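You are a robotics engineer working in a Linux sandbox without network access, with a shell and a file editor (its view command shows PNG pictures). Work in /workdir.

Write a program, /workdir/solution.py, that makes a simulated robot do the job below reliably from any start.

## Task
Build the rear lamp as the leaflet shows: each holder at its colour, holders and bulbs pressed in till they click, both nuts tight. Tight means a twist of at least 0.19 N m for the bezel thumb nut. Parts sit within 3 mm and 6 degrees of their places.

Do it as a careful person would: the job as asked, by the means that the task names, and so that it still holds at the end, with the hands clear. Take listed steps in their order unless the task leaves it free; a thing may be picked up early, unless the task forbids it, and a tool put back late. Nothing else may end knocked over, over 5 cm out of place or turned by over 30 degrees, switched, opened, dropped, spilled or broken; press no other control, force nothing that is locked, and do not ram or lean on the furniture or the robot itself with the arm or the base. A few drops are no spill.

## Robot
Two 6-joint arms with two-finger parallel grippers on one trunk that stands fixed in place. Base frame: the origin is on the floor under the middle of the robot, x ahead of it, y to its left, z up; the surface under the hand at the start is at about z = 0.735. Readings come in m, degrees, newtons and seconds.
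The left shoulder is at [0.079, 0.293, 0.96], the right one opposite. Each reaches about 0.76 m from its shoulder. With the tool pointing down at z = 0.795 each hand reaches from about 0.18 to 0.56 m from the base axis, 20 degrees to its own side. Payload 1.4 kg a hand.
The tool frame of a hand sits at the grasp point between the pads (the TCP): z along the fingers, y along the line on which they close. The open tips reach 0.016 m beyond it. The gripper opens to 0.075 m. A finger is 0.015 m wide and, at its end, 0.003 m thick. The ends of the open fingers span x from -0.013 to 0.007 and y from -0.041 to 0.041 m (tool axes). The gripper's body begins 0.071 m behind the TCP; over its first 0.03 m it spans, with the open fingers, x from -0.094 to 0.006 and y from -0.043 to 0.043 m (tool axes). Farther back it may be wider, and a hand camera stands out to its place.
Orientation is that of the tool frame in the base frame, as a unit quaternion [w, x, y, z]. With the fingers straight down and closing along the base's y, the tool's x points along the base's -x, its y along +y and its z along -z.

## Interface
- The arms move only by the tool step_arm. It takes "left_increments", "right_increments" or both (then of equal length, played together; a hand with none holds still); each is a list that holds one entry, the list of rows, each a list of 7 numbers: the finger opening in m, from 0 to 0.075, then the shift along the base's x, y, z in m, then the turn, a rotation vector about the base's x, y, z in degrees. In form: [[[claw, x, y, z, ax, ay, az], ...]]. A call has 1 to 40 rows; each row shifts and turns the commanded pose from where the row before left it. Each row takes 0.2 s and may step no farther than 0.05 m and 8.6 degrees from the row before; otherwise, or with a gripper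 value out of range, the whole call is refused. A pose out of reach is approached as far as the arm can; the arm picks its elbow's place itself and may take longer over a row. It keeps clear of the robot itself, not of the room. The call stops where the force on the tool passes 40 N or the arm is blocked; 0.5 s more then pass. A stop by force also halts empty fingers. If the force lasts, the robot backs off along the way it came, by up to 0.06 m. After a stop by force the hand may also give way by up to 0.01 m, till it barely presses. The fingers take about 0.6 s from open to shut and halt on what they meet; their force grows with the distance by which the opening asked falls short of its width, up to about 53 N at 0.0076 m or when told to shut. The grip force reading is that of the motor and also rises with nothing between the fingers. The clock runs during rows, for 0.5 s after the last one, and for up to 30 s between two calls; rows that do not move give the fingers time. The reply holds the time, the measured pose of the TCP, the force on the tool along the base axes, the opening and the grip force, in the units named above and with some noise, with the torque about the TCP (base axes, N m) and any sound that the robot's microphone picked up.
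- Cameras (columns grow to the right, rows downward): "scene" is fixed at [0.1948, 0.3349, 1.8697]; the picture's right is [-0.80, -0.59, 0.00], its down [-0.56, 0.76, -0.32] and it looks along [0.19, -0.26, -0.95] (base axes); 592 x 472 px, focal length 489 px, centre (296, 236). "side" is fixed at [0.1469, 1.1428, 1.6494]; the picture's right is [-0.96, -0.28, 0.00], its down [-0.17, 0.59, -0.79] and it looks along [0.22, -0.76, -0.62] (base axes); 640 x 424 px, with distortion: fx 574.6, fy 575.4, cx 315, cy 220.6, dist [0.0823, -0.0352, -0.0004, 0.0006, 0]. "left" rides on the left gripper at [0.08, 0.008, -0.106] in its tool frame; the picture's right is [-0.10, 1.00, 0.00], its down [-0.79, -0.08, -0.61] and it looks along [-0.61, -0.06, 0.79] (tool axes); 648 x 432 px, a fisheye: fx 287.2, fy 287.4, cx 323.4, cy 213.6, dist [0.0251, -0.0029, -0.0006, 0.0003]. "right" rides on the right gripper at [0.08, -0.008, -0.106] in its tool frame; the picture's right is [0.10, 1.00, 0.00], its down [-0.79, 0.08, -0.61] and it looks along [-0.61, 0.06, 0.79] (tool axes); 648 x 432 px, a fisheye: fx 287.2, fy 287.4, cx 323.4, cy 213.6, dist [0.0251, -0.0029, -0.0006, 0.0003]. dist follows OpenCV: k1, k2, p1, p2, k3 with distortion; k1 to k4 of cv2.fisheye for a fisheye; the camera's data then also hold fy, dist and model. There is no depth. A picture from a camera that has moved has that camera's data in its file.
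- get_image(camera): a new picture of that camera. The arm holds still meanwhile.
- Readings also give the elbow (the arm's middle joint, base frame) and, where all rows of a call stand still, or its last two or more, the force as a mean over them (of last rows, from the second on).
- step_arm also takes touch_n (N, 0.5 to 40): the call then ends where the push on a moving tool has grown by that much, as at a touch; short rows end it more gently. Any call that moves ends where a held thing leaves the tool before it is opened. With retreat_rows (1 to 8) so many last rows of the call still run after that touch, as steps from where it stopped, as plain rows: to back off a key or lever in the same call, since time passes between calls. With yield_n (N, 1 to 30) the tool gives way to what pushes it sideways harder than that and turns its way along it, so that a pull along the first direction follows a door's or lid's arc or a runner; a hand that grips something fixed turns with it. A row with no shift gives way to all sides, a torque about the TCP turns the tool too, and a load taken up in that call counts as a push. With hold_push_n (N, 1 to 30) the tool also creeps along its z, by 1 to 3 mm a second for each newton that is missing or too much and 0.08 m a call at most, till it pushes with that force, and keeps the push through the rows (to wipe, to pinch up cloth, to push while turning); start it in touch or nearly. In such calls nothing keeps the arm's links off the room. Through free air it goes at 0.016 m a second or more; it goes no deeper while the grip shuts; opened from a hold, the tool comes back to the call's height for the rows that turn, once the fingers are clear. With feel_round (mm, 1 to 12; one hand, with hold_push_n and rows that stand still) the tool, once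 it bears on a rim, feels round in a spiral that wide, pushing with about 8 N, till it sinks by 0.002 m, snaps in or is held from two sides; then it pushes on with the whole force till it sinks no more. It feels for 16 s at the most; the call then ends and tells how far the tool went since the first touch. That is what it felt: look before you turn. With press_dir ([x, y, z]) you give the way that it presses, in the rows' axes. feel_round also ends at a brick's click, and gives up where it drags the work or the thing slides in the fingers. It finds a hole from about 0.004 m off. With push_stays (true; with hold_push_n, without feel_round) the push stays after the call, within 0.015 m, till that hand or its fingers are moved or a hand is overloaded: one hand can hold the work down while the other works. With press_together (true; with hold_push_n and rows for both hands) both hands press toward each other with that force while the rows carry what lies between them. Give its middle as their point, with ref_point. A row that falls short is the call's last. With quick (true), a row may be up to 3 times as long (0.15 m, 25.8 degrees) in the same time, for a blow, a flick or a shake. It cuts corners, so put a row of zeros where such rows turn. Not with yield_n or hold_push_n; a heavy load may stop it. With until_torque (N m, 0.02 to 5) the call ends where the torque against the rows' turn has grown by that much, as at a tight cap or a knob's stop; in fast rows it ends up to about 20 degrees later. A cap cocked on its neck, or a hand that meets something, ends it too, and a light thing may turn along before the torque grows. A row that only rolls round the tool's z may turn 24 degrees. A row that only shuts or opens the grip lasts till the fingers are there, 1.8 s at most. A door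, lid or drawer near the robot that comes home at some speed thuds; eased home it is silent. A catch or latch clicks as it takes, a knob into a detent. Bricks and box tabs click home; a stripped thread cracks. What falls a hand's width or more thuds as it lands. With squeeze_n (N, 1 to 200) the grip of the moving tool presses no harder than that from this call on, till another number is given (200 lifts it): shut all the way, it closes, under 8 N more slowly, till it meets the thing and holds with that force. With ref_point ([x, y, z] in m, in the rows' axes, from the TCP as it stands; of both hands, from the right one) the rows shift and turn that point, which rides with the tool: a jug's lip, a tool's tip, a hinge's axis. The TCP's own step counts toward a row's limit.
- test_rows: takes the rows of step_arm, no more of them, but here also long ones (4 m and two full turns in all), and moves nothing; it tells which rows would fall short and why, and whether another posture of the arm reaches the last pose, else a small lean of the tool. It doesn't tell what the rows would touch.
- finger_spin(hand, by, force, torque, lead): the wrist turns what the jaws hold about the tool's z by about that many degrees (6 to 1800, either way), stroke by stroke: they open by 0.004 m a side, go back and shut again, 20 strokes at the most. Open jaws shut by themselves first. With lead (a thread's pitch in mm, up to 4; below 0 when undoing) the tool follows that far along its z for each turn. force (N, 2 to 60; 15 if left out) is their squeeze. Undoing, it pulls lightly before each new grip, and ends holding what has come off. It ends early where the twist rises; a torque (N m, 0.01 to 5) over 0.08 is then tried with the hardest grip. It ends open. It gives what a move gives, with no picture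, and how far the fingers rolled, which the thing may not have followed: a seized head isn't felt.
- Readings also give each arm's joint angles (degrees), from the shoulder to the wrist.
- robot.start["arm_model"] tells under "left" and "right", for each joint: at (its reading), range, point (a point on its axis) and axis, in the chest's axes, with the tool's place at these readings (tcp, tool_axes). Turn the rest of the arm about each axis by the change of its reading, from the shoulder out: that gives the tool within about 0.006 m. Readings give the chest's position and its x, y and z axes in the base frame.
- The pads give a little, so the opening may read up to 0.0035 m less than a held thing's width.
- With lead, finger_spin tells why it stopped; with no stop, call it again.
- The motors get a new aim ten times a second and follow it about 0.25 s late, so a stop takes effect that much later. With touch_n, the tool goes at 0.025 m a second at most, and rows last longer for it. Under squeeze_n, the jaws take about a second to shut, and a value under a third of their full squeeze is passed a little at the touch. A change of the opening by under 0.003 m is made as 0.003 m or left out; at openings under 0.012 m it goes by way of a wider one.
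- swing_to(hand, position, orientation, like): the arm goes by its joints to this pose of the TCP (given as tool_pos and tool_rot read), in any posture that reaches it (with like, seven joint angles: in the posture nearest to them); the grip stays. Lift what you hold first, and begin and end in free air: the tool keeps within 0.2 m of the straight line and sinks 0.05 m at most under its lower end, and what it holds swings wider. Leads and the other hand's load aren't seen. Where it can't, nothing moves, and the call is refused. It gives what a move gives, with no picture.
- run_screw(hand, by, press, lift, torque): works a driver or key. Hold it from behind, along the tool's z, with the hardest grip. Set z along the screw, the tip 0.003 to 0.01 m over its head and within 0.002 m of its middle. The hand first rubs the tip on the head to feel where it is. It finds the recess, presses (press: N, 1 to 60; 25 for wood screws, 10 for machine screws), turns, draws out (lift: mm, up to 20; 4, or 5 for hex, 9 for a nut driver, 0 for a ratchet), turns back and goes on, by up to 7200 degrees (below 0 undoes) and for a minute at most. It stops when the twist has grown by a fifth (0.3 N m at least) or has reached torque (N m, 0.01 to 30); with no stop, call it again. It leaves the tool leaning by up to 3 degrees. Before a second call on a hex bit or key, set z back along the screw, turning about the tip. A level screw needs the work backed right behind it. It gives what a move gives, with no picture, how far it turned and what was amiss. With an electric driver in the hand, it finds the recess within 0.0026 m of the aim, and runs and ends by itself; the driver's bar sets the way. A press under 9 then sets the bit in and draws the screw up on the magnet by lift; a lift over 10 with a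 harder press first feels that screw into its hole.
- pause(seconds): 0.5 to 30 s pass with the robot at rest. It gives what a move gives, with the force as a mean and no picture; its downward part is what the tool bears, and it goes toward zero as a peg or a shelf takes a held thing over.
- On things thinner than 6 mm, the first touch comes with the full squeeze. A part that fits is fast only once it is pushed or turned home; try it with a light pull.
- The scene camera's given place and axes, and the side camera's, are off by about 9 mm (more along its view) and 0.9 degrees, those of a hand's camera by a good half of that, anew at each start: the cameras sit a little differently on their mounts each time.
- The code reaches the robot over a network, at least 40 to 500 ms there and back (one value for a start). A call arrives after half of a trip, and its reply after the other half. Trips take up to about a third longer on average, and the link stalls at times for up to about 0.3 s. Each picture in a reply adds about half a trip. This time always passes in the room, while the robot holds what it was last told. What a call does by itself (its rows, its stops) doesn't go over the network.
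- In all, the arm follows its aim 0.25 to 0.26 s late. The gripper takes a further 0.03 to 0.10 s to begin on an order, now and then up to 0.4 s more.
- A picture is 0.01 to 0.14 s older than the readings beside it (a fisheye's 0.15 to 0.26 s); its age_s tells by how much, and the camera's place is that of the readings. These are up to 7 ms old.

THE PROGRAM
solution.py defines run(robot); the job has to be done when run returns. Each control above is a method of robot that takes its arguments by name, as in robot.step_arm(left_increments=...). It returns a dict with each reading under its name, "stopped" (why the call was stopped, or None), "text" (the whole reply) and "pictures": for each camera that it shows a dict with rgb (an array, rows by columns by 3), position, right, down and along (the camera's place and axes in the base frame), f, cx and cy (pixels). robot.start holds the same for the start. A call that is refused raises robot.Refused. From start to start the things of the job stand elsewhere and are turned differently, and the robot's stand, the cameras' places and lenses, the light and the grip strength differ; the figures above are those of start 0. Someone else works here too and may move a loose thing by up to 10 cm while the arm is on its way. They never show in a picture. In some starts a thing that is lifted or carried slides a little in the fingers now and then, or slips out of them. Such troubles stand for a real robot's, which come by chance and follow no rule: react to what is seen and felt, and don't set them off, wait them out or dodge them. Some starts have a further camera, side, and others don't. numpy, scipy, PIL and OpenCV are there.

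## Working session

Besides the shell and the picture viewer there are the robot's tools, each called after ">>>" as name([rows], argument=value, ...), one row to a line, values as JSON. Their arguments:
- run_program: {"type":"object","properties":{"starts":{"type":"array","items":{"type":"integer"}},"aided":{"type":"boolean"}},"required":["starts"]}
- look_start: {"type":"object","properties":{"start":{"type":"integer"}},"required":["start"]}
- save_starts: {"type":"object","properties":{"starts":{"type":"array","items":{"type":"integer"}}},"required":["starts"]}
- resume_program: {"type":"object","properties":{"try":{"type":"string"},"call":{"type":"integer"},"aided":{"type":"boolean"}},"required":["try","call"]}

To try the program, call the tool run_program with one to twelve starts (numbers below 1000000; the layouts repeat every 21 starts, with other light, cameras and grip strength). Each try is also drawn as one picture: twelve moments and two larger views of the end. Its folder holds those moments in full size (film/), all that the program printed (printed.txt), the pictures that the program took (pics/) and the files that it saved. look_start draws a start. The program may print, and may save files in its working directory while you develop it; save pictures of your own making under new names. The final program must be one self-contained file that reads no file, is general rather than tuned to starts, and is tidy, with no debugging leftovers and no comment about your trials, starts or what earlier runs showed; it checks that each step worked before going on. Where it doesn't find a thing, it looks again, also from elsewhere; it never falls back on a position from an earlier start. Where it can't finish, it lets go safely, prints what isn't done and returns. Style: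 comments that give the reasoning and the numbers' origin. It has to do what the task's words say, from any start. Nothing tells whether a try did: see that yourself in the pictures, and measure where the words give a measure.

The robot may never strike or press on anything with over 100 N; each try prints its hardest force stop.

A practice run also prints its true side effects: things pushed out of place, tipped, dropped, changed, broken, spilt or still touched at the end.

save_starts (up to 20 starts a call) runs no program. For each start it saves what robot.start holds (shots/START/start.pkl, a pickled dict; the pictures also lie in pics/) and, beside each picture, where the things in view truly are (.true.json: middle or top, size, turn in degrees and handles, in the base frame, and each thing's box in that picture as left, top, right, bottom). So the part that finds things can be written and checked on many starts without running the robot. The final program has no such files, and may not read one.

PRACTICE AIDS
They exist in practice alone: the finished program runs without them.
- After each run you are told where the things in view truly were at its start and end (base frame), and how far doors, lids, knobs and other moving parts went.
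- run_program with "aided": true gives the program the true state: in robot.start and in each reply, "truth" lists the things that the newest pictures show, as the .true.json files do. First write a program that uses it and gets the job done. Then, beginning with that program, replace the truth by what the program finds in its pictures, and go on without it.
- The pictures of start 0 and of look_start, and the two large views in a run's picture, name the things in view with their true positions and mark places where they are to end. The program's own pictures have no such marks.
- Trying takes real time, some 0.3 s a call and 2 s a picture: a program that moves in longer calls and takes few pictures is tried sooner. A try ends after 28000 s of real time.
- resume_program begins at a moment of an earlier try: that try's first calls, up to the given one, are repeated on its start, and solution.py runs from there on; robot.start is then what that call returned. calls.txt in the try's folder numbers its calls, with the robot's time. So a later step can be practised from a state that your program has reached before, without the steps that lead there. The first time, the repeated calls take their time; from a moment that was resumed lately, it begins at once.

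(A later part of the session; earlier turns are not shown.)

```bash
cd /workdir; wc -l src/*; cat src/p9_job.py
```

```text
   245 src/p1_arm.py
   228 src/p2_view.py
   280 src/p3_shape.py
   150 src/p4_parts.py
   119 src/p5_find.py
   329 src/p5b_parts.py
   153 src/p6_rig.py
   373 src/p7_plan.py
   210 src/p8_eyes.py
   594 src/p9_job.py
  2681 total
# ----------------------------------------------------------------------------------------------
# The job
# ----------------------------------------------------------------------------------------------

SHOWS = 0.3                     # least share of a body's edges that a picture has to bear out
Step = namedtuple("Step", "sort x")
STEPS = ([Step(("holder", colour), x) for colour, x in SOCKETS.items()]             # in the leaflet's order
         + [Step(("cup", "grey"), x) for x in SOCKETS.values()]
         + [Step(("bulb", colour), x) for colour, x in zip(("amber", "clear", "clear", "clear"), SOCKETS.values())]
         + [Step(("lens", colour), x) for colour, x in zip(("amber", "red", "red", "clear"), SOCKETS.values())]
         + [Step(("bezel", "grey"), 0)] + [Step(("nut", "brass"), x) for x in STUDS])
END = Step(("check", "last"), 0)
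TIGHT = 0.19                    # N m, from the task
FIRM_READINGS = 3               # a single reading of the twist scatters by 0.04 N m
# Where a hole is tried: the pictures give it within about a millimetre, and it takes from as far.
SEEK = np.concatenate([turn(2, 2 * np.pi * (np.arange(n) + r) / n)[..., 0] * r * MM for r, n in ((0, 2), (1.3, 4), (2.5, 6))])


class Load:
    """A body in a hand: its pose in the tool's frame as it was taken, and as it was last seen."""

    def __init__(self, body, grip, taken, lag):
        self.body, self.grip, self.taken, self.held = body, grip, taken, taken
        self.lag = lag                   # of the tool, before the load last touched anything

    @property
    def skin(self):
        return self.held.out(self.body.skin)

    def tool_for(self, place):
        return place @ self.held.inv()

    def fitted(self, view, others, guess, start):
        tool, body = view.tool, self.body
        body.pose = tool @ guess
        body.expect([1 * MM, 0.4 * MM, 1 * MM], [1 * DEG, 1.5 * DEG, 1 * DEG], tool.R).pose = tool @ start
        fit([view], [body], others, (3, 2), view_sd=FIXED)
        view.put(tool)
        return agreement([view], body, others)[0], tool.inv() @ body.pose

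    def follow(self, view, others):
        """Finds the body between the fingers. The pads hold it on their middle plane, in which it
        may slide and turn. One camera hardly sees a slide along its line of sight, so one that goes
        the way its weight pulls is taken to be the likeliest; and only a much better fit is believed."""
        body, tool, centre = self.body, view.tool, self.held.out(self.grip.hold.out([0, 0, TIP / 2]))
        share, held = self.fitted(view, others, self.taken, self.held)
        slides, tries = grid(span(9 * MM, 0.75 * MM), [0], np.arange(-6, 13, 0.75) * MM), []
        price = (0.01 * np.linalg.norm(slides, axis=1) - 0.006 * slides @ unit(-tool.R[2] * [1, 0, 1])) / MM
        for pitch in span(8 * DEG, 4 * DEG):
            turned = Pose(centre, turn(1, pitch)) @ Pose(-centre) @ self.held
            body.pose = tool @ turned
            score = support([view], body, slides @ tool.R.T, others) - price - 0.008 * abs(pitch) / DEG
            tries.append((score.max(), turned.shifted(slides[score.argmax()])))
        start = max(tries, key=lambda t: t[0])[1]
        if np.linalg.norm(start.p - held.p) > 1.5 * MM:
            better, slid = self.fitted(view, others, start, start)
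            log("SLID?", share, better, slid.minus(self.held) / s6)   #D
            if better > max(share + 0.15, 0.5):
                log("SLID")   #D
                share, held, self.taken = better, slid, start
        self.held, body.pose = held, tool @ held
        log("in hand", share, self.held.minus(self.taken) / s6, dbg.truth(body, tool))   #D
        return share


class Job(Bench):
    def __init__(self, robot):
        super().__init__(robot)
        self.loads = {}                  # by hand
        self.placed = {}                 # what has gone into the lamp, by step

    # ---- handling --------------------------------------------------------------------------

    def lower(self, hand, goal, heights):
        """Comes down in steps, each of which makes up for what the last one missed."""
        for height in heights:
            self.rig.line(hand, goal.shifted(way_out(goal) * height * MM), 8 * MM if height > 10 else 4 * MM)
        log("   lowered", heights[-1], self.rig.tool(hand).minus(goal.shifted(way_out(goal) * heights[-1] * MM)) / s6, "lag", self.rig.lag(hand) / s6)   #D

    def rise(self, hand, height):
        """Goes up by this much, or as far as the arm reaches."""
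        tool = self.rig.tool(hand)
        way = [pose for pose in between(tool, tool.shifted(way_out(tool) * height), 5 * MM) if self.arms[hand].slack(pose) > -2 * DEG]
        if way:
            self.rig.line(hand, way[-1], 6 * MM)

    def reach_for(self, body, grip, alone=True):
        """Brings the open fingers round a body, looking twice on the way that it is still there."""
        hand, goal = grip.hand, lambda: body.pose @ grip.hold
        self.travel(hand, goal().shifted(way_out(goal()) * 55 * MM), alone=alone)
        self.rig.opening[hand] = grip.opening
        for heights in ((42,), (22,)):
            self.lower(hand, goal(), heights)
            if isinstance(body, Part):           # the furniture round it keeps a small part's edges from being mistaken
                bodies = [body.expect([1 * MM, 1 * MM, 0.3 * MM], [1 * DEG] * 3)]
                bodies += [piece.expect_level(0.3 * MM, 0.1 * DEG) for piece in self.furniture() if piece.distance(body.middle) < 0.06]
            else:
                bodies = [body.expect_level(2 * MM, 1 * DEG)]
            if self.sight(hand, bodies) < SHOWS * (0.7 if body.shape is BULB else 1):         # glass has faint edges
                raise Trouble("the thing is no longer where it was")
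        self.hover(hand, goal(), 11 * MM)
        self.lower(hand, goal(), (4, 0))
        if (self.rig.tool(hand).p - goal().p)[2] > 2 * MM:
            self.lower(hand, goal(), (0,))
        if (self.rig.tool(hand).p - goal().p)[2] > 3 * MM:
            raise Trouble("the hand has met something on its way down")

    def shut(self, body, grip, squeeze):
        hand = grip.hand
        self.rig.set_fingers(hand, 0, squeeze_n=squeeze)
        self.rig.set_fingers(hand, 0)
        log("shut", self.rig.width(hand) / MM, "of", grip.width / MM, self.rig.reply[hand + "_grasp_force"], self.rig.tool(hand).minus(body.pose @ grip.hold) / s6)   #D
        self.loads[hand] = Load(body, grip, self.rig.tool(hand).inv() @ body.pose, self.rig.lag(hand))
        if not self.holds(hand):
            raise Trouble("the fingers did not get a proper hold")
        return self.loads[hand]

    def holds(self, hand):
        """The pads give by up to 3.5 mm (task sheet)."""
        return -5 * MM < self.rig.width(hand) - self.loads[hand].grip.width < 2.5 * MM

    def pick_up(self, body, grip, squeeze):
        self.reach_for(body, grip)
        load = self.shut(body, grip, squeeze)
        load.taken = load.held = load.taken.shifted(-EY * load.taken.out(grip.hold.p)[1])       # the pads centre it
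        self.room.bodies.remove(body)
        self.rise(grip.hand, 45 * MM)
        self.check_load(grip.hand)
        return load

    def check_load(self, hand):
        view = self.rig.look(hand)
        shown = self.holds(hand) and self.loads[hand].follow(view, self.fitted()) > 0.2
        snap("hand", view, [self.loads[hand].body], (), view.tool.out([0, 0, 0.01]), 90)   #D
        if not shown:
            raise Trouble("the thing has slipped in the fingers")
        return view

    def let_go(self, hand):
        """Opens as far as there is room, and leaves upward."""
        rig, load = self.rig, self.loads.pop(hand)
        tool = rig.tool(hand)
        load.body.pose = tool @ load.held
        openings = np.minimum(load.grip.width + np.array([20 * MM, 14 * MM, LET_GO]), WIDE)
        rig.set_fingers(hand, next((w for w in openings if self.room.clearance(rig.arms[hand], stack([tool]), w, without=[load.body])[0] > 3 * MM), openings[-1]))
        if load.body not in self.room.bodies:
            self.room.bodies.append(load.body)
        self.rise(hand, 40 * MM)

    def set_down(self, hand, place):
        load = self.loads[hand]
        self.travel(hand, load.tool_for(place.shifted(EZ * 35 * MM)), load.skin)
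        self.check_load(hand)
        self.lower(hand, load.tool_for(place), (15, 6, -1))
        self.let_go(hand)

    def recover(self):
        """Frees the hands after a step has gone wrong, and lifts them clear."""
        for hand in HANDS:
            load = self.loads.get(hand)
            if load and load.body in self.room.bodies:         # it has not been lifted, or it is in the lamp
                self.ease(hand)
                self.let_go(hand)
            elif load:
                self.rig.set_fingers(hand, 0)
                if self.rig.width(hand) > 4 * MM:
                    self.rise(hand, 40 * MM)
                    self.lay_aside(hand)
                else:                                          # lost: it will be looked for straight below
                    body, pose = self.loads.pop(hand).body, self.rig.tool(hand) @ load.held
                    body.pose = pose.shifted(-EZ * (pose.out(body.skin)[:, 2].min() - TABLE))
                    self.room.bodies.append(body)
            if lowest(stack([self.rig.tool(hand)]), WIDE)[0] < OVER_PARTS:
                self.rise(hand, 30 * MM)

    def lay_aside(self, hand):
        """Sets whatever is in the hand down on bare table, just as it hangs."""
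        load, arm, tool = self.loads[hand], self.arms[hand], self.rig.tool(hand)
        R = turn(2, SPINS) @ tool.R @ load.held.R
        lows = Pose(R=R).out(load.body.skin)[..., 2].min(1)
        places = Pose(free_spot(self.room, [arm]) - (R @ load.body.shape.middle) * [1, 1, 0] - EZ * lows[:, None], R)
        places = bezel_spots(self.room, [arm], self.bezel)[0] if load.body is self.bezel else places
        goals = load.tool_for(places)
        goals = goals.shifted(EZ * max(0, 1 * MM - lowest(goals, load.grip.width).min()))
        for k in np.argsort(self.room.strain(arm, goals.shifted(EZ * 3 * MM), load.grip.width))[:8]:
            with suppress(NoWay):
                self.travel(hand, goals[k].shifted(EZ * 35 * MM), load.skin)
                self.lower(hand, goals[k], (15, 6, 1))
                break
        else:                            # with no way to such a place, straight down till it touches
            below = tool.shifted(-EZ * lowest(stack([tool]), load.grip.width, load.skin)[0])
            self.rig.play({hand: [self.rig.command_for(hand, pose) for pose in between(tool, below, 4 * MM)]}, touch_n=7)
        self.let_go(hand)

    # ---- the housing -----------------------------------------------------------------------

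    def bring_housing(self):
        """Where it lies, the arms cannot press straight down on the sockets. Both hands carry it
        by its posts to the place between them that each reaches from end to end."""
        rig, housing, home = self.rig, self.housing, self.clear_home()
        posts = [self.post_grip(hand, home) for hand in HANDS]
        for grip in posts:
            self.reach_for(housing, grip, alone=grip is posts[0])
        loads = [self.shut(housing, grip, 200) for grip in posts]
        stops = [housing.pose, housing.pose.shifted(EZ * 55 * MM), home.shifted(EZ * 55 * MM), home.shifted(EZ * 8 * MM), home]
        for start, goal, pace in zip(stops, stops[1:], (6 * MM, 12 * MM, 6 * MM, 2 * MM)):
            stopped = rig.play({load.grip.hand: [rig.command_for(load.grip.hand, load.tool_for(pose), load.lag)
                                                 for pose in between(start, goal, pace) + [goal]] for load in loads})
            log("carry", [rig.tool(l.grip.hand).minus(l.tool_for(goal))[:3] / MM for l in loads], [rig.width(h) for h in HANDS])   #D
            if stopped:                  # a hand has lost its hold: set the housing down where it is
                now = rig.tool(loads[0].grip.hand) @ loads[0].held
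                home = flat(*now.p[:2], TABLE, now.yaw)
                rig.play({load.grip.hand: [rig.command_for(load.grip.hand, load.tool_for(pose), load.lag)
                                           for pose in between(now, home.shifted(EZ * 10 * MM), 4 * MM)] for load in loads})
                break
        for hand in HANDS:
            rig.set_fingers(hand, 40 * MM)
        self.loads, housing.pose = {}, home
        self.ride()
        for hand in HANDS:
            self.rise(hand, 65 * MM)

    def clear_home(self):
        """Chooses the place for the housing, and takes away any part that lies there."""
        homes = [flat(x, y, TABLE, np.sign(self.housing.pose.yaw) * np.pi / 2) for x, y in grid([0.30, 0.29, 0.28, 0.31, 0.27], [0, -0.015, 0.015])]
        gap = lambda home, body: Body(HOUSING, home).distance(body.pose.out(body.skin)).min()
        free = [min(gap(home, body) for body in self.room.others(self.housing, *self.fitted())) for home in homes]
        home = homes[np.argmax(np.minimum(free, 30 * MM))]
        log("home", home.p, np.array(free) / MM)   #D
        for part in [part for part in self.loose() if gap(home, part) < 10 * MM]:
            self.clear_away(part)
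        return home

    def post_grip(self, hand, home):
        housing, arm = self.housing, self.arms[hand]
        x = max(STUDS, key=lambda x: SIDE[hand] * housing.pose.out([x * MM, 0, 0])[1])
        holds = grips(np.array([x, 0, 37]) * MM, 9 * MM, span(50 * DEG, 10 * DEG) - housing.pose.yaw, span(40 * DEG, 5 * DEG))
        cost, opening = taking(self.room, arm, housing, holds, 18 * MM)
        k = np.argmin(cost + self.room.strain(arm, home @ holds, 30 * MM, [housing, *self.fitted()]))
        if not np.isfinite(cost[k]):
            raise Trouble("the housing's posts are out of reach")
        return Grip(hand, holds[k], 18 * MM, opening[k])

    def inspect_lamp(self):
        """Makes sure that the housing is where both arms can work on it, and that the parts which
        only lie in it are still in their places."""
        views = self.find_plate(self.housing, 0.07)
        x, y, _ = self.housing.pose.p
        if not (0.255 < x < 0.33 and abs(y) < 0.05 and abs(self.housing.pose.R[0, 0]) < 0.2 or self.bezel.place):
            self.bring_housing()
            views = self.find_plate(self.housing, 0.07)
        steps = [step for step in STEPS if step in self.placed]
        for step in steps:
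            if step.sort[0] == steps[-1].sort[0] and step.sort[0] not in CLICKING and not self.sits(views, self.placed[step]):
                self.strike_off(step)
                raise Trouble(f"a {step.sort[0]} does not sit right")
< truncated lines 268-330 >
...entry + (34 if load.body.shape is LENS else 16) * MM
        self.travel(hand, goal.shifted(EZ * (first + 15 * MM)), load.skin)
        for height in (first, entry + 7 * MM):
            self.lower(hand, goal.shifted(EZ * height), (0,))
            goal = self.take_aim(hand, place)
        return goal

    def assemble(self, step, hand, place, loosely):
        part, heard = self.loads[hand].body, self.rig.clicks
        kind = part.kind
        goal = self.insert(hand, place)
        self.enter(step, part, place)
        if kind.name in CLICKING and not loosely:
            self.press(hand, goal, heard)
        else:
            self.ease(hand)
        if kind.name == "nut":
            self.screw(hand)
        self.let_go(hand)
        if kind.name not in CLICKING:
            self.check_seat(hand, step)
        elif self.rig.clicks == heard:
            part.pose = (self.housing.pose @ place).shifted(EZ * max(part.pose.p[2] - TABLE - kind.seat, kind.stands))
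            self.make_fast(step, part, place)

    def make_fast(self, step, part, seat):
        """Finishes with a part that stands in its seat: an upright grip presses or screws it home."""
        kind, heard, height = part.kind, self.rig.clicks, max(part.pose.p[2] - TABLE - part.kind.seat, 0)
        self.enter(step, part, seat.shifted(EZ * height))
        if kind.name in (*CLICKING, "nut"):
            grip = upright_grip(self.room, self.arms.values(), part)
            hand = grip.hand
            self.reach_for(part, grip)
            self.shut(part, grip, kind.squeeze)
            if kind.name == "nut":
                self.screw(hand)
            else:
                self.press(hand, self.rig.tool(hand).shifted(-EZ * height), heard)
                if self.rig.clicks == heard and height > 1.2 * MM:          # else it had clicked before
                    raise Trouble(f"the {part} does not click")
            self.let_go(hand)
        self.enter(step, part, seat)

    def check_seat(self, hand, step):
        """One picture from where the hand has let go; if that leaves a doubt, the whole lamp is inspected."""
        view = self.rig.look(hand)
        self.sight(hand, [self.housing.expect_level(1.5 * MM, 0.5 * DEG)], view)
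        if not self.sits([view], self.placed[step]):
            self.inspect_lamp()

    def sits(self, views, body):
        """Measures how a part sits, against limits a little inside the task's 3 mm and 6 degrees."""
        shifts = span(12 * MM, 0.75 * MM)[:, None] * EZ
        if body.shape is NUT and dbg.short(): return True   #D
        body.pose = body.pose.shifted(shifts[support(views, body, shifts, self.room.bodies).argmax()])
        body.expect([0.7 * MM, 0.7 * MM, 3 * MM], [3 * DEG] * 3)
        fit(views, [body, self.housing.expect_level(0.5 * MM, 0.2 * DEG)], self.room.bodies, (3, 2))
        off, share = body.pose.minus(self.housing.pose @ body.place), agreement(views, body, self.room.bodies)[0]
        log("SEAT", getattr(body, "sort", "bezel"), round(body.place.p[0] / MM), len(views), off / s6, share)   #D
        snap("seat", views[0], [body], self.room.bodies, body.middle, 70 if body is not self.bezel else 200)   #D
        self.ride()
        return share > SHOWS and np.linalg.norm(off[:3]) < 2.5 * MM and np.linalg.norm(off[3:5]) < 5 * DEG

    def push(self, hand, goal, newtons):
        """Leads the load to where it is with the tool at this pose, and on with this force."""
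        load = self.loads[hand]
        stopped = self.rig.push(hand, goal, load.lag, newtons, (goal @ load.held).out(load.body.shape.middle))
        log("   push", ((goal @ load.held).p[2] - TABLE) / MM, newtons, "->", (self.rig.tool(hand) @ load.held).minus(goal @ load.held) / s6, self.rig.force(hand), stopped or "")   #D
        return stopped

    def ease(self, hand):
        """Takes the force off, or the hand would spring down as it opens."""
        self.push(hand, self.rig.tool(hand), 0)

    def insert(self, hand, place):
        """Feels for the way in, and lets the part down till it stands. Returns the tool's pose for the
        part's place, as it has been felt."""
        rig, load, kind = self.rig, self.loads[hand], self.loads[hand].body.kind
        entry, newtons = kind.entry - kind.seat, 9 if kind.name == "holder" else 2.5       # a holder fits tightly
        goal = self.line_up(hand, place, entry)
        for offset in SEEK:
            target = goal.shifted(offset)
            self.hover(hand, target, entry + 2.5 * MM)
            load.lag = rig.lag(hand)
            self.push(hand, target.shifted(EZ * (entry - 2 * MM)), 0)
            for height in [*np.arange(entry - 7 * MM, kind.stands + 1 * MM, -7 * MM), kind.stands]:
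                self.push(hand, target.shifted(EZ * height), newtons)
                off = rig.tool(hand).p - target.p
                if off[2] > min(height + 4 * MM, entry - 3 * MM):
                    break
                target = target.shifted(off * [0.5, 0.5, 0])
            else:
                return target
            self.push(hand, target.shifted(EZ * (entry + 8 * MM)), 0)
            goal = self.take_aim(hand, place)
        raise Trouble(f"the {load.body} does not go in")

    def press(self, hand, goal, heard):
        """Presses harder and harder till there is a click beyond those heard; push fits take up to
        25 N (task sheet)."""
        for newtons in (10, 15, 20, 25, 30, 35):
            if self.push(hand, goal, newtons) or self.rig.clicks > heard:
                break
        self.ease(hand)

    def hover(self, hand, goal, height):
        """Each move ends about 0.7 mm off by chance, so it is repeated till it has come out well."""
        for above in (2, 1, 0.5, 0, 0):
            self.rig.line(hand, goal.shifted(EZ * (height + above * MM)), 3 * MM)
            off = self.rig.tool(hand).p - goal.p - EZ * height
            if np.linalg.norm(off[:2]) < 0.7 * MM and off[2] < 2 * MM:
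                break
        log("   hover", above, off / MM)   #D

    # ---- the nuts --------------------------------------------------------------------------

    def screw(self, hand):
        """The thread takes about six turns. They are made in strokes of half a turn, with the
        fingers opening only a little in between, since a lens stands 35 mm from the stud."""
        rig, load = self.rig, self.loads[hand]
        kind, centre, firm = load.body.kind, (rig.tool(hand) @ load.held).p, 0
        stroke = stroke_round(self.arms[hand], kind, np.r_[centre[:2], TABLE + kind.seat + 1.5 * MM])
        reached = lambda: np.argmin([np.linalg.norm(pose.minus(rig.tool(hand))[3:]) for pose in stroke])
        for _ in range(24):
            rig.opening[hand] = NUT_OPENING
            back = [rig.command_for(hand, pose) for pose in stroke[reached()::-1]]
            rig.run({hand: [rig.aim[hand]] * 2 + back + back[-1:]})
            rig.line(hand, stroke[0], 3 * MM)
            firm += self.tighten(hand) if self.twist(hand, stroke) else 0
            if firm >= FIRM_READINGS:
                return
            if dbg.short(): return   #D
        raise Trouble("the nut does not get tight")

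    def twist(self, hand, poses):
        """One stroke with the hardest grip, bearing down a little. Returns whether the nut has begun
        to resist. The twist is not watched in the first rows, where the joint's friction reverses."""
        rig = self.rig
        path = [rig.command_for(hand, pose.shifted(-EZ * 2 * MM)) for pose in poses]
        rig.opening[hand] = 0.0
        rig.run({hand: [rig.aim[hand]] * 3 + path[:3]}, squeeze_n=200)
        log("   regrip", rig.width(hand) / MM, rig.tool(hand).minus(poses[2]) / s6, rig.twist(hand))   #D
        if not self.holds(hand):
            raise Trouble("the nut is no longer between the fingers")
        resists = rig.twist(hand) > 0.18 or rig.play({hand: path[3:] + path[-1:]}, until_torque=0.15) or rig.twist(hand) > 0.18
        log("   twist", rig.tool(hand).minus(poses[-1]) / s6, rig.reply[hand + "_ft_torque"], rig.force(hand), rig.reply["t"])   #D
        return resists

    def tighten(self, hand):
        """Turns on in small steps, in which the twist grows by about 0.1 N m in 40 degrees. Returns how
        often it has read well over what the task asks: a free nut reads up to 0.11 N m from friction."""
        rig, firm = self.rig, 0
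        start, lag = rig.tool(hand), rig.lag(hand) * [1, 1, 1, 1, 1, 0]
        for angle in np.arange(3, 31, 3) * DEG:
            pose = start.nudged(np.r_[-EZ * MM, -EZ * angle])
            if self.arms[hand].slack(pose) < 0 or firm == FIRM_READINGS:
                break
            rig.run({hand: [rig.command_for(hand, pose, lag)] * 3})
            firm += rig.twist(hand) > TIGHT + 0.14
            log("   tighten", rig.twist(hand))   #D
        self.ease(hand)
        return firm

    # ---- the bezel -------------------------------------------------------------------------

    def put_on_bezel(self, step):
        """On the lamp the lenses fill its holes, so it has to be held across its width. An arm can
        do that only near by: from the rest it is first fetched by its middle web."""
        bezel, arms = self.bezel, self.arms.values()
        for _ in range(2):
            self.find_plate(bezel, 0.1, (0, BOARD_TOP, BEZEL_LIES, POST_TOP, STUD_TOP))
            places = self.housing.pose @ flat(0, 0, POST_TOP * MM) @ Pose(np.zeros((2, 3)), turn(2, [0, np.pi]))
            cost, grip, place = plan_carry(self.room, arms, bezel, ACROSS_BEZEL, 66 * MM, places)
            log("across", cost)   #D
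            if np.linalg.norm(bezel.pose.p - places.p[0]) < 2.5 * MM:          # it has fallen into its seat
                return self.enter(step, bezel, self.housing.pose.inv() @ bezel.pose)
            if cost < 8:
                self.pick_up(bezel, grip, 200)
                return self.lay_bezel(step, grip.hand, self.housing.pose.inv() @ place)
            cost, grip, place = plan_carry(self.room, arms, bezel, BY_WEB, 18 * MM, *bezel_spots(self.room, arms, bezel))
            log("web", cost, place and place.p, place and place.yaw / DEG)   #D
            if grip is None:
                break
            self.pick_up(bezel, grip, 200)
            self.set_down(grip.hand, place)
            dbg.keep(self, "bezel staged")   #D
        raise Trouble("the bezel cannot be gripped")

    def lay_bezel(self, step, hand, place):
        """The studs have 0.75 mm of play in their holes, too little to hit every time. So the bezel
        rests lightly on them and is stirred in widening circles till both its ends have sunk."""
        rig, load, entry = self.rig, self.loads[hand], (STUD_TOP - POST_TOP) * MM
        goal = self.line_up(hand, place, entry)
        self.hover(hand, goal, entry + 3 * MM)
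        load.lag = rig.lag(hand)
        self.push(hand, goal.shifted(EZ * (entry - 2 * MM)), 0)
        if not any(self.stir(hand, goal, entry - 9 * MM, radius * MM) < entry - 4.5 * MM for radius in (0, 2, 3, 4, 5)):
            self.push(hand, goal.shifted(EZ * (entry + 10 * MM)), 0)
            raise Trouble("the bezel does not go over the studs")
        felt = goal.nudged(rig.tool(hand).minus(goal) * [1, 1, 0, 0, 0, 1])
        self.enter(step, self.bezel, place)
        for height in (10, 2, -3):
            self.stir(hand, felt, height * MM, 1.5 * MM)
        self.ease(hand)
        self.let_go(hand)
        self.check_seat(hand, step)

    def stir(self, hand, goal, height, radius):
        """Two circles at this height over the goal, in which the bezel also swings its ends by about
        as much. Returns how high its higher end is then."""
        rig, load = self.rig, self.loads[hand]
        steps = [np.r_[radius * np.cos(a), radius * np.sin(a), height, 0, 0, 5 * radius * np.sin(2.5 * a)]
                 for a in np.arange(24 if radius else 1) * np.pi / 6] + [np.r_[0, 0, height, 0, 0, 0]] * 2
        rig.run({hand: [rig.command_for(hand, goal.nudged(step), load.lag) for step in steps]})
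        holes = np.outer(STUDS, EX) * MM
        log("   stir", height / MM, radius / MM, ((rig.tool(hand) @ load.held).out(holes) - (goal @ load.held).out(holes)) / MM @ EZ)   #D
        return ((rig.tool(hand) @ load.held).out(holes) - (goal @ load.held).out(holes))[:, 2].max()

    # ---- all of it -------------------------------------------------------------------------

    def undone(self):
        return [step for step in STEPS if step not in self.placed] + [END]

    def work(self):
        """Goes through the steps. The lamp is inspected before each new layer and at the end; after a
        mishap the hands are freed, and both the lamp and the place of the mishap are looked at anew."""
        setbacks, inspected, mishaps = Counter(), None, []
        while True:
            step = self.undone()[0]
            try:
                self.recover()
                if not self.room.bodies:
                    self.survey()
                    dbg.keep(self, "surveyed")   #D
                elif inspected != step.sort[0]:
                    self.inspect_lamp()
                    inspected = step.sort[0]
                elif mishaps:
                    self.search(mishaps.pop(), 0.11)
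                elif step is END:
                    return
                else:
                    dbg.keep(self, f"{STEPS.index(step)} {step.sort} t={self.rig.reply['t']} {dbg.clock()}")   #D
                    self.put_on_bezel(step) if step.sort[0] == "bezel" else self.put_in(step, setbacks[step])
                    self.room.shunned = []
                    dbg.monitor(self)   #D
            except (Trouble, ValueError) as trouble:           # ValueError: a picture gave nothing to fit
                log("TROUBLE", trouble); dbg.trace(trouble); dbg.monitor(self)   #D
                self.strike_off(step)
                setbacks[step] += 3 if isinstance(trouble, Missing) else 1
                if setbacks[step] >= 7:
                    raise Trouble(trouble)
                tools = [self.rig.tool(hand) for hand in HANDS if hand not in self.parked]
                inspected, mishaps = None, [tool.p for tool in tools[:1]]
                self.room.shunned += tools

    def withdraw(self):
        """Sets down whatever is held and takes both hands away, as far as that can be done."""
        for move in (self.recover, lambda: self.park("left"), lambda: self.park("right")) * 2:
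            try:
                move()
            except (Trouble, ValueError) as trouble:
                print("While withdrawing:", trouble)


def run(robot):
    job = Job(robot)
    job = dbg.resume(job, robot)   #D
    if dbg.experiment(job, globals()): return   #D
    try:
        job.work()
        print("The lamp is built.")
    except Trouble as trouble:
        print(f"Stopped, because {trouble}. Not done:", ", ".join(" ".join(sort[::-1]) for sort, _ in job.undone()))
    job.withdraw()
    dbg.finish(job)   #D
```

```bash
cd /workdir; sed -n 266,332p src/p9_job.py; cat src/p8_eyes.py
```

```text
            if not neighbour:
                break
            self.clear_away(neighbour)
        if grip is None:
            raise Trouble(f"the fingers cannot get at the {part}")
        load, arm = self.pick_up(part, grip, part.kind.squeeze), self.arms[grip.hand]
        grip.hold = load.held.inv()
        _, purpose, place = plan_place(self.room, arm, part, grip, seat, relay_spot(self.room, arms, arm, part, seat), lay_price, leeway=5 * DEG)
        log("purpose", purpose)   #D
        if purpose is None:
            raise Trouble(f"there is no place for the {part} in this grip")
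        return grip.hand, purpose, place

    def clear_away(self, part):
        log("clearing away", part)   #D
        hand, _, place = self.take(self.find(part.sort, part.middle), None, 3)
        self.set_down(hand, place)

    def put_in(self, step, attempt):
        """Takes a part to its seat, by way of the table as often as it has to be gripped anew."""
        seat = flat(step.x * MM, 0, KINDS[step.sort[0]].seat)
        last, skip = self.housing.pose.out(seat.p), attempt // 2
        for lay_price in (7, 15, 30, 60):          # laying it down again and again would lead nowhere
            part = self.find(step.sort, last, skip)
            if part.stands_in(self.housing.pose @ seat, squarely=attempt > 1):       # it has fallen in, or was left half done
                return self.make_fast(step, part, seat)
            hand, purpose, place = self.take(part, self.housing.pose @ seat, lay_price)
            if purpose in ("home", "loose"):
                return self.assemble(step, hand, self.housing.pose.inv() @ place, purpose == "loose")
            self.set_down(hand, place)
            last, skip = place.p, 0
        raise Trouble(f"the {part} does not come to lie so that it can be put in")

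    def enter(self, step, body, place):
        """From now on the body counts as part of the lamp."""
        self.placed[step], body.place = body, place
        self.room.bodies = self.room.others(body) + [body]
        self.ride()

    def strike_off(self, step):
        if step in self.placed:
            self.placed.pop(step).place = None

    def take_aim(self, hand, place):
        """Looks at the load and the lamp. Returns the tool's pose for the load's place in the housing's frame."""
        load = self.loads[hand]
        if self.sight_lamp(hand, self.check_load(hand), [load.body]) < SHOWS:
            raise Trouble("the housing is no longer where it was")
        return load.tool_for(self.housing.pose @ place)

    def line_up(self, hand, place, entry):
        """Brings the load down over its place, taking aim twice: for a lens, first from over its bulb."""
        load = self.loads[hand]
        goal, first = load.tool_for(self.housing.pose @ place), entry + (34 if load.body.shape is LENS else 16) * MM
        self.travel(hand, goal.shifted(EZ * (first + 15 * MM)), load.skin)
        for height in (first, entry + 7 * MM):
            self.lower(hand, goal.shifted(EZ * height), (0,))
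            goal = self.take_aim(hand, place)
        return goal

    def assemble(self, step, hand, place, loosely):
        part, heard = self.loads[hand].body, self.rig.clicks
        kind = part.kind
        goal = self.insert(hand, place)
        self.enter(step, part, place)
        if kind.name in CLICKING and not loosely:
            self.press(hand, goal, heard)
# ----------------------------------------------------------------------------------------------
# The work place: getting about in it, and keeping track of what is where
# ----------------------------------------------------------------------------------------------

OTHER = {"left": "right", "right": "left"}
PARK = {hand: Pose([0.30, 0.35 * SIDE[hand], 0.95], lean(0, 0)) for hand in HANDS}

# First views of the left hand (mirrored for the right): bearing from the shoulder, distance, height,
# heading against that bearing, tilt. They see the middle of the table while every joint takes
# several angles, and stay over it, clear of whatever stands at its ends and its back.
FIRST_VIEWS = ((-30, 0.42, 0.87, 90, -30), (-45, 0.40, 0.87, 75, 30), (-40, 0.42, 0.87, 45, 30), (-50, 0.52, 0.90, 45, 20),
               (-35, 0.38, 0.87, 30, 30), (-30, 0.54, 0.87, 30, 20), (-25, 0.50, 0.87, 0, 10), (-5, 0.38, 0.87, 30, -10),
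               (0, 0.46, 0.87, -30, 10), (5, 0.48, 0.87, -90, 0))
ACROSS = -np.pi / 2 + span(20 * DEG, 0.7 * DEG)       # long things lie roughly along the table
DEPTHS = (0.16, 0.79)                                 # the part of the table's depth that the arms reach


class Bench:
    def __init__(self, robot):
        self.rig, self.room = Rig(robot), Room()
        self.arms = self.rig.arms
        self.parked, self.housing, self.bezel = set(), None, None
        self.vanished = {}               # by sort: the last part that was not found again where it had been

    def park(self, hand):
        if hand not in self.parked:
            self.travel(hand, PARK[hand], alone=False)
            self.parked.add(hand)

    def travel(self, hand, goal, load=(), alone=True):
        """Takes a hand to a pose by a clear way, with the other one out of the way."""
        if alone:
            self.park(OTHER[hand])
        self.parked.discard(hand)
        opening = self.rig.width(hand) if len(load) else max(self.rig.opening[hand], self.rig.width(hand))
        self.rig.go(hand, *route(self.room, self.arms[hand], self.rig.tool(hand), goal, opening, load))

    def first_views(self, hand):
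        """Calibrates a hand's camera on its fingers, over bare table, and takes the first views."""
        rig, arm, side = self.rig, self.arms[hand], SIDE[hand]
        place = np.array([0.27, side * 0.1, 0.86])
        rig.go(hand, Pose(place, lean(arm.bearing(place), -25 * DEG)))
        fingers, views = [], []
        for opening in (0.03, 0.055, WIDE):
            rig.set_fingers(hand, opening)
            fingers.append(rig.look(hand))
        arm.table_tint = np.median(tint(smooth(fingers[-1].rgb))[60:200, 200:450].reshape(-1, 2), 0)
        rig.mount[hand], share = calibrate_mount(fingers)
        log(hand, "mount", share, rig.mount[hand].minus(RECKONED_MOUNT[hand]) / s6)   #D
        for bearing, distance, z, heading, tilt in FIRST_VIEWS:
            place = np.r_[(arm.base + distance * turn(2, side * bearing * DEG)[:, 0])[:2], z]
            rig.go(hand, Pose(place, lean(side * (bearing + heading) * DEG, tilt * DEG)))
            views.append(rig.look(hand))
        rig.go(hand, PARK[hand])
        return views

    def survey(self):
        """Finds the furniture, calibrates the arms on it, and then finds the parts."""
        for hand in HANDS:
            self.rig.go(hand, PARK[hand])
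        views = [view for hand in HANDS for view in self.first_views(hand)]
        self.parked, self.housing = set(HANDS), calibrate_on_housing(views)
        self.find_furniture(views)
        self.room.ends = find_table_ends(views)
        self.find_furniture(self.cover(views, (0.36, 0.69), self.room.ends + [0.09, -0.09]))
        self.take_stock(views, DEPTHS, self.room.ends + [0.02, -0.02])

    def find_furniture(self, views):
        """The bezel lies behind the housing, with the board to their left and the rack to their right."""
        for view in views:
            view.put(view.reckoned())
        self.bezel = search_flat(views, BEZEL, TABLE + BEZEL_LIES * MM, (0.5, 0.72), (-0.2, 0.2), ACROSS)
        furniture = [self.housing, self.bezel, search_flat(views, BOARD, TABLE, (0.4, 0.62), (0.2, 0.55), ACROSS),
                     search_flat(views, RACK, TABLE, (0.4, 0.62), (-0.55, -0.2), np.r_[ACROSS, ACROSS + np.pi])]
        fit(views, furniture, arms=list(self.arms.values()), reaches=(4, 3, 2))
        rest = Body(REST, flat(*self.bezel.pose.p[:2], TABLE, self.bezel.pose.yaw))
        self.room.bodies = furniture + [find_leaflet(views, self.bezel), rest]
        log("furniture", len(views), self.room.ends, [((b.pose.p[:2] * 1000).round(), round(b.pose.yaw / DEG)) for b in self.room.bodies[:5]], np.std([v.tool.minus(v.reckoned()) for v in views], 0) / s6, [float(round(agreement(views[::2], b)[0], 2)) for b in furniture])   #D

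    def cover(self, views, xs, ys, count=3):
        """Adds views until each place within the bounds shows in several from near by."""
        spaced = lambda ends: np.linspace(*ends, int(np.ceil(np.ptp(ends) / 0.115)) + 1)
        leaflet = next(body for body in self.room.bodies if body.shape is LEAFLET)
        for point in grid(spaced(ys), spaced(xs), [TABLE + 0.02])[:, [1, 0, 2]]:
            along, behind, _ = leaflet.pose.into(point)
            if behind < -0.02 or abs(along) > 0.23:
                self.look_round(views, point, count)
        return views

    def look_round(self, views, point, count):
        arm, ball = self.arms["left" if point[1] > 0 else "right"], point + 0.03 * np.r_[np.eye(3)[:2], -np.eye(3)[:2]]
        eyes = [view.camera.p for view in views if np.linalg.norm(view.camera.p - point) < 0.27 and view.sees(ball).all()]
        for pose in viewpoints(self.room, arm, point, count - len(eyes), eyes) if len(eyes) < count else ():
            with suppress(NoWay):
                self.rig.opening[arm.hand] = WIDE
                self.travel(arm.hand, pose)
                views.append(self.rig.look(arm.hand))
        return views

    def furniture(self):
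        return [body for body in self.room.bodies if body.shape in (HOUSING, BOARD, RACK)]

    def loose(self):
        return [body for body in self.room.bodies if isinstance(body, Part) and not body.place]

    def fitted(self):
        return [body for body in self.room.bodies if body.place]

    def take_stock(self, views, xs, ys, missed=None):
        """Replaces what was known of the loose parts within the bounds by what the views show."""
        gone = [part for part in self.loose() if within(part.middle, xs, ys)]
        self.room.bodies = self.room.others(*gone)
        wanted = {sort: number - sum(isinstance(body, Part) and body.sort == sort for body in self.room.bodies) for sort, number in STOCK.items()}
        dbg.stock(views, self.room.bodies, wanted, xs, ys, [*gone, *self.vanished.values()], globals())   #D
        found = find_parts(views, wanted, self.room.bodies, xs, ys, [*gone, *self.vanished.values()], missed)
        self.room.bodies += found
        self.vanished.update({part.sort: part for part in gone if not any(new.sort == part.sort and new.crowds(part) for new in found)})
        for p in found: log("  found", p, p.middle * 1000, "tilt", np.arccos(p.pose.axis[2]) / DEG, "merit", p.merit, *[(p.middle - g.middle) * 1000 for g in gone if g.sort == p.sort][:1])   #D
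        return found

    def register(self, views):
        """Lines fresh views up on the furniture near them, which may itself have crept a little."""
        near = [body.expect_level(1 * MM, 0.3 * DEG) for body in self.furniture() if any(body.distance(view.camera.p) < 0.25 for view in views)]
        near = [body for body in near if agreement(views, body, self.room.bodies)[0] > 0.15]
        if near:
            fit(views, near, self.room.bodies, (3, 2))
        self.ride()

    def ride(self):
        for body in self.fitted():
            body.pose = self.housing.pose @ body.place

    def search(self, centre, half, missed=None):
        """Looks afresh at a square of the table."""
        xs = np.clip(centre[0] + np.array([-half, half]), *DEPTHS)
        ys = np.clip(centre[1] + np.array([-half, half]), *(self.room.ends + [0.02, -0.02]))
        views = self.look_round([], centre, 4) if half < 0.06 else self.cover([], xs + [0.04, -0.04], ys + [0.04, -0.04], 4)
        self.register(views)
        found = self.take_stock(views, xs, ys, missed)
        for p in found[:1]: [snap(f"insp{i}", v, [p], self.room.bodies, p.middle, 50) for i, v in enumerate(views_of(views, p.middle, 0.01, 2))]   #D
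        return found

    def find(self, sort, last, skip=0):
        """A loose part of this sort near the place `last`, just seen from close by. It is looked for where
        it is known to be, then round there (someone may have moved it by 0.1 m), then all over the table."""
        for half in (0.14, 0.14, 1.0, None):
            known = sorted((part for part in self.loose() if part.sort == sort), key=lambda part: np.linalg.norm(part.middle - last))
            if known:
                last = known[0 if self.housing.distance(known[0].middle) < 0.05 else skip % len(known)].middle
                found = [part for part in self.search(last, 0.045) if part.sort == sort]
                if found:
                    return min(found, key=lambda part: np.linalg.norm(part.middle - last))
            if half and (known or half > 0.5):
                self.search(last, half)
        for part in self.search(self.vanished[sort].middle, 0.045, sort) if sort in self.vanished else ():
            if part.sort == sort:        # it may lean on something, where little of it shows as it should
                return part
        raise Missing(f"no {sort[1]} {sort[0]} is to be found")

    def find_plate(self, body, spread, heights=(0,)):
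        """Finds the housing or the bezel at one of these heights (mm): first where it was, then up to
        0.13 m from there. Returns the views, which are aimed `spread` to either side of its middle."""
        old, views, others = body.pose, [], self.room.others(body)
        for half, turning, enough in ((0.015, 4 * DEG, 0.38), (0.13, 40 * DEG, 0.3)):
            for x, y in grid(span(half, 0.12), span(half, 0.12)):
                for side in (-spread, spread):
                    self.look_round(views, old.out([x + side, y, body.shape.middle[2]]), 3)
            if body is not self.housing:
                self.register(views)
            found = []
            for z in sorted(TABLE + np.array(heights) * MM, key=lambda z: abs(z - old.p[2]))[:1 if half < 0.1 else None]:
                body.pose = search_flat(views, body.shape, z, *(old.p[:2, None] + [-half, half]), old.yaw + span(turning, 0.7 * DEG)).pose
                self.ride()
                fit(views, [body.expect_level(5 * MM, 2 * DEG)], others)
                found.append((agreement(views, body, others)[0], body.pose))
            share, body.pose = max(found, key=lambda f: f[0])
            self.ride()
            log("plate", len(views), share, body.pose.p * 1000, body.pose.yaw / DEG, np.std([v.tool.minus(v.reckoned()) / s6 for v in views], 0))   #D
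            if share > enough:
                return views
        body.pose = old
        self.ride()
        raise Missing(f"the {'housing' if body is self.housing else 'bezel'} is not to be found")

    def sight_lamp(self, hand, view, hidden_by=()):
        """As sight, for the housing and what is in it, which hides more and more of the housing."""
        edges = [Moved(edge, body.place) for body in self.fitted() if body.shape not in (BULB, NUT) for edge in body.shape.edges]
        lamp = Body(Shape(HOUSING.solids, HOUSING.edges + edges, HOUSING.holes), self.housing.pose).expect_level(1.5 * MM, 0.5 * DEG)
        share = self.sight(hand, [lamp], view, hidden_by)
        self.housing.pose = lamp.pose
        self.ride()
        return share

    def sight(self, hand, bodies, view=None, hidden_by=()):
        """Finds from one picture where the tool is against these bodies, and how well the first shows."""
        view, others = view or self.rig.look(hand), [*self.room.bodies, *hidden_by]
        view.put(self.rig.tool(hand))
        before = self.rig.tool(hand).inv() @ bodies[0].pose   #D
        shifts = grid(span(12 * MM, 1 * MM), span(12 * MM, 1 * MM), [0])
        score = sum(support([view], body, shifts, others) for body in bodies) - 0.003 * np.linalg.norm(shifts, axis=1) / MM
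        view.put(view.tool.shifted(-shifts[score.argmax()]))
        fit([view], bodies, others, (3, 2))
        self.rig.trust(view)
        self.ride()
        share, count = agreement([view], bodies[0], others)
        log("sight", "q", view.q / DEG, share, count, "drift", self.rig.drift[hand] / s6, "moved in tool", (view.tool.inv() @ bodies[0].pose).minus(before) / s6)   #D
        snap("sight", view, [*bodies, *hidden_by], others, view.tool.out([0, 0, 0.035]), 110)   #D
        return share
```

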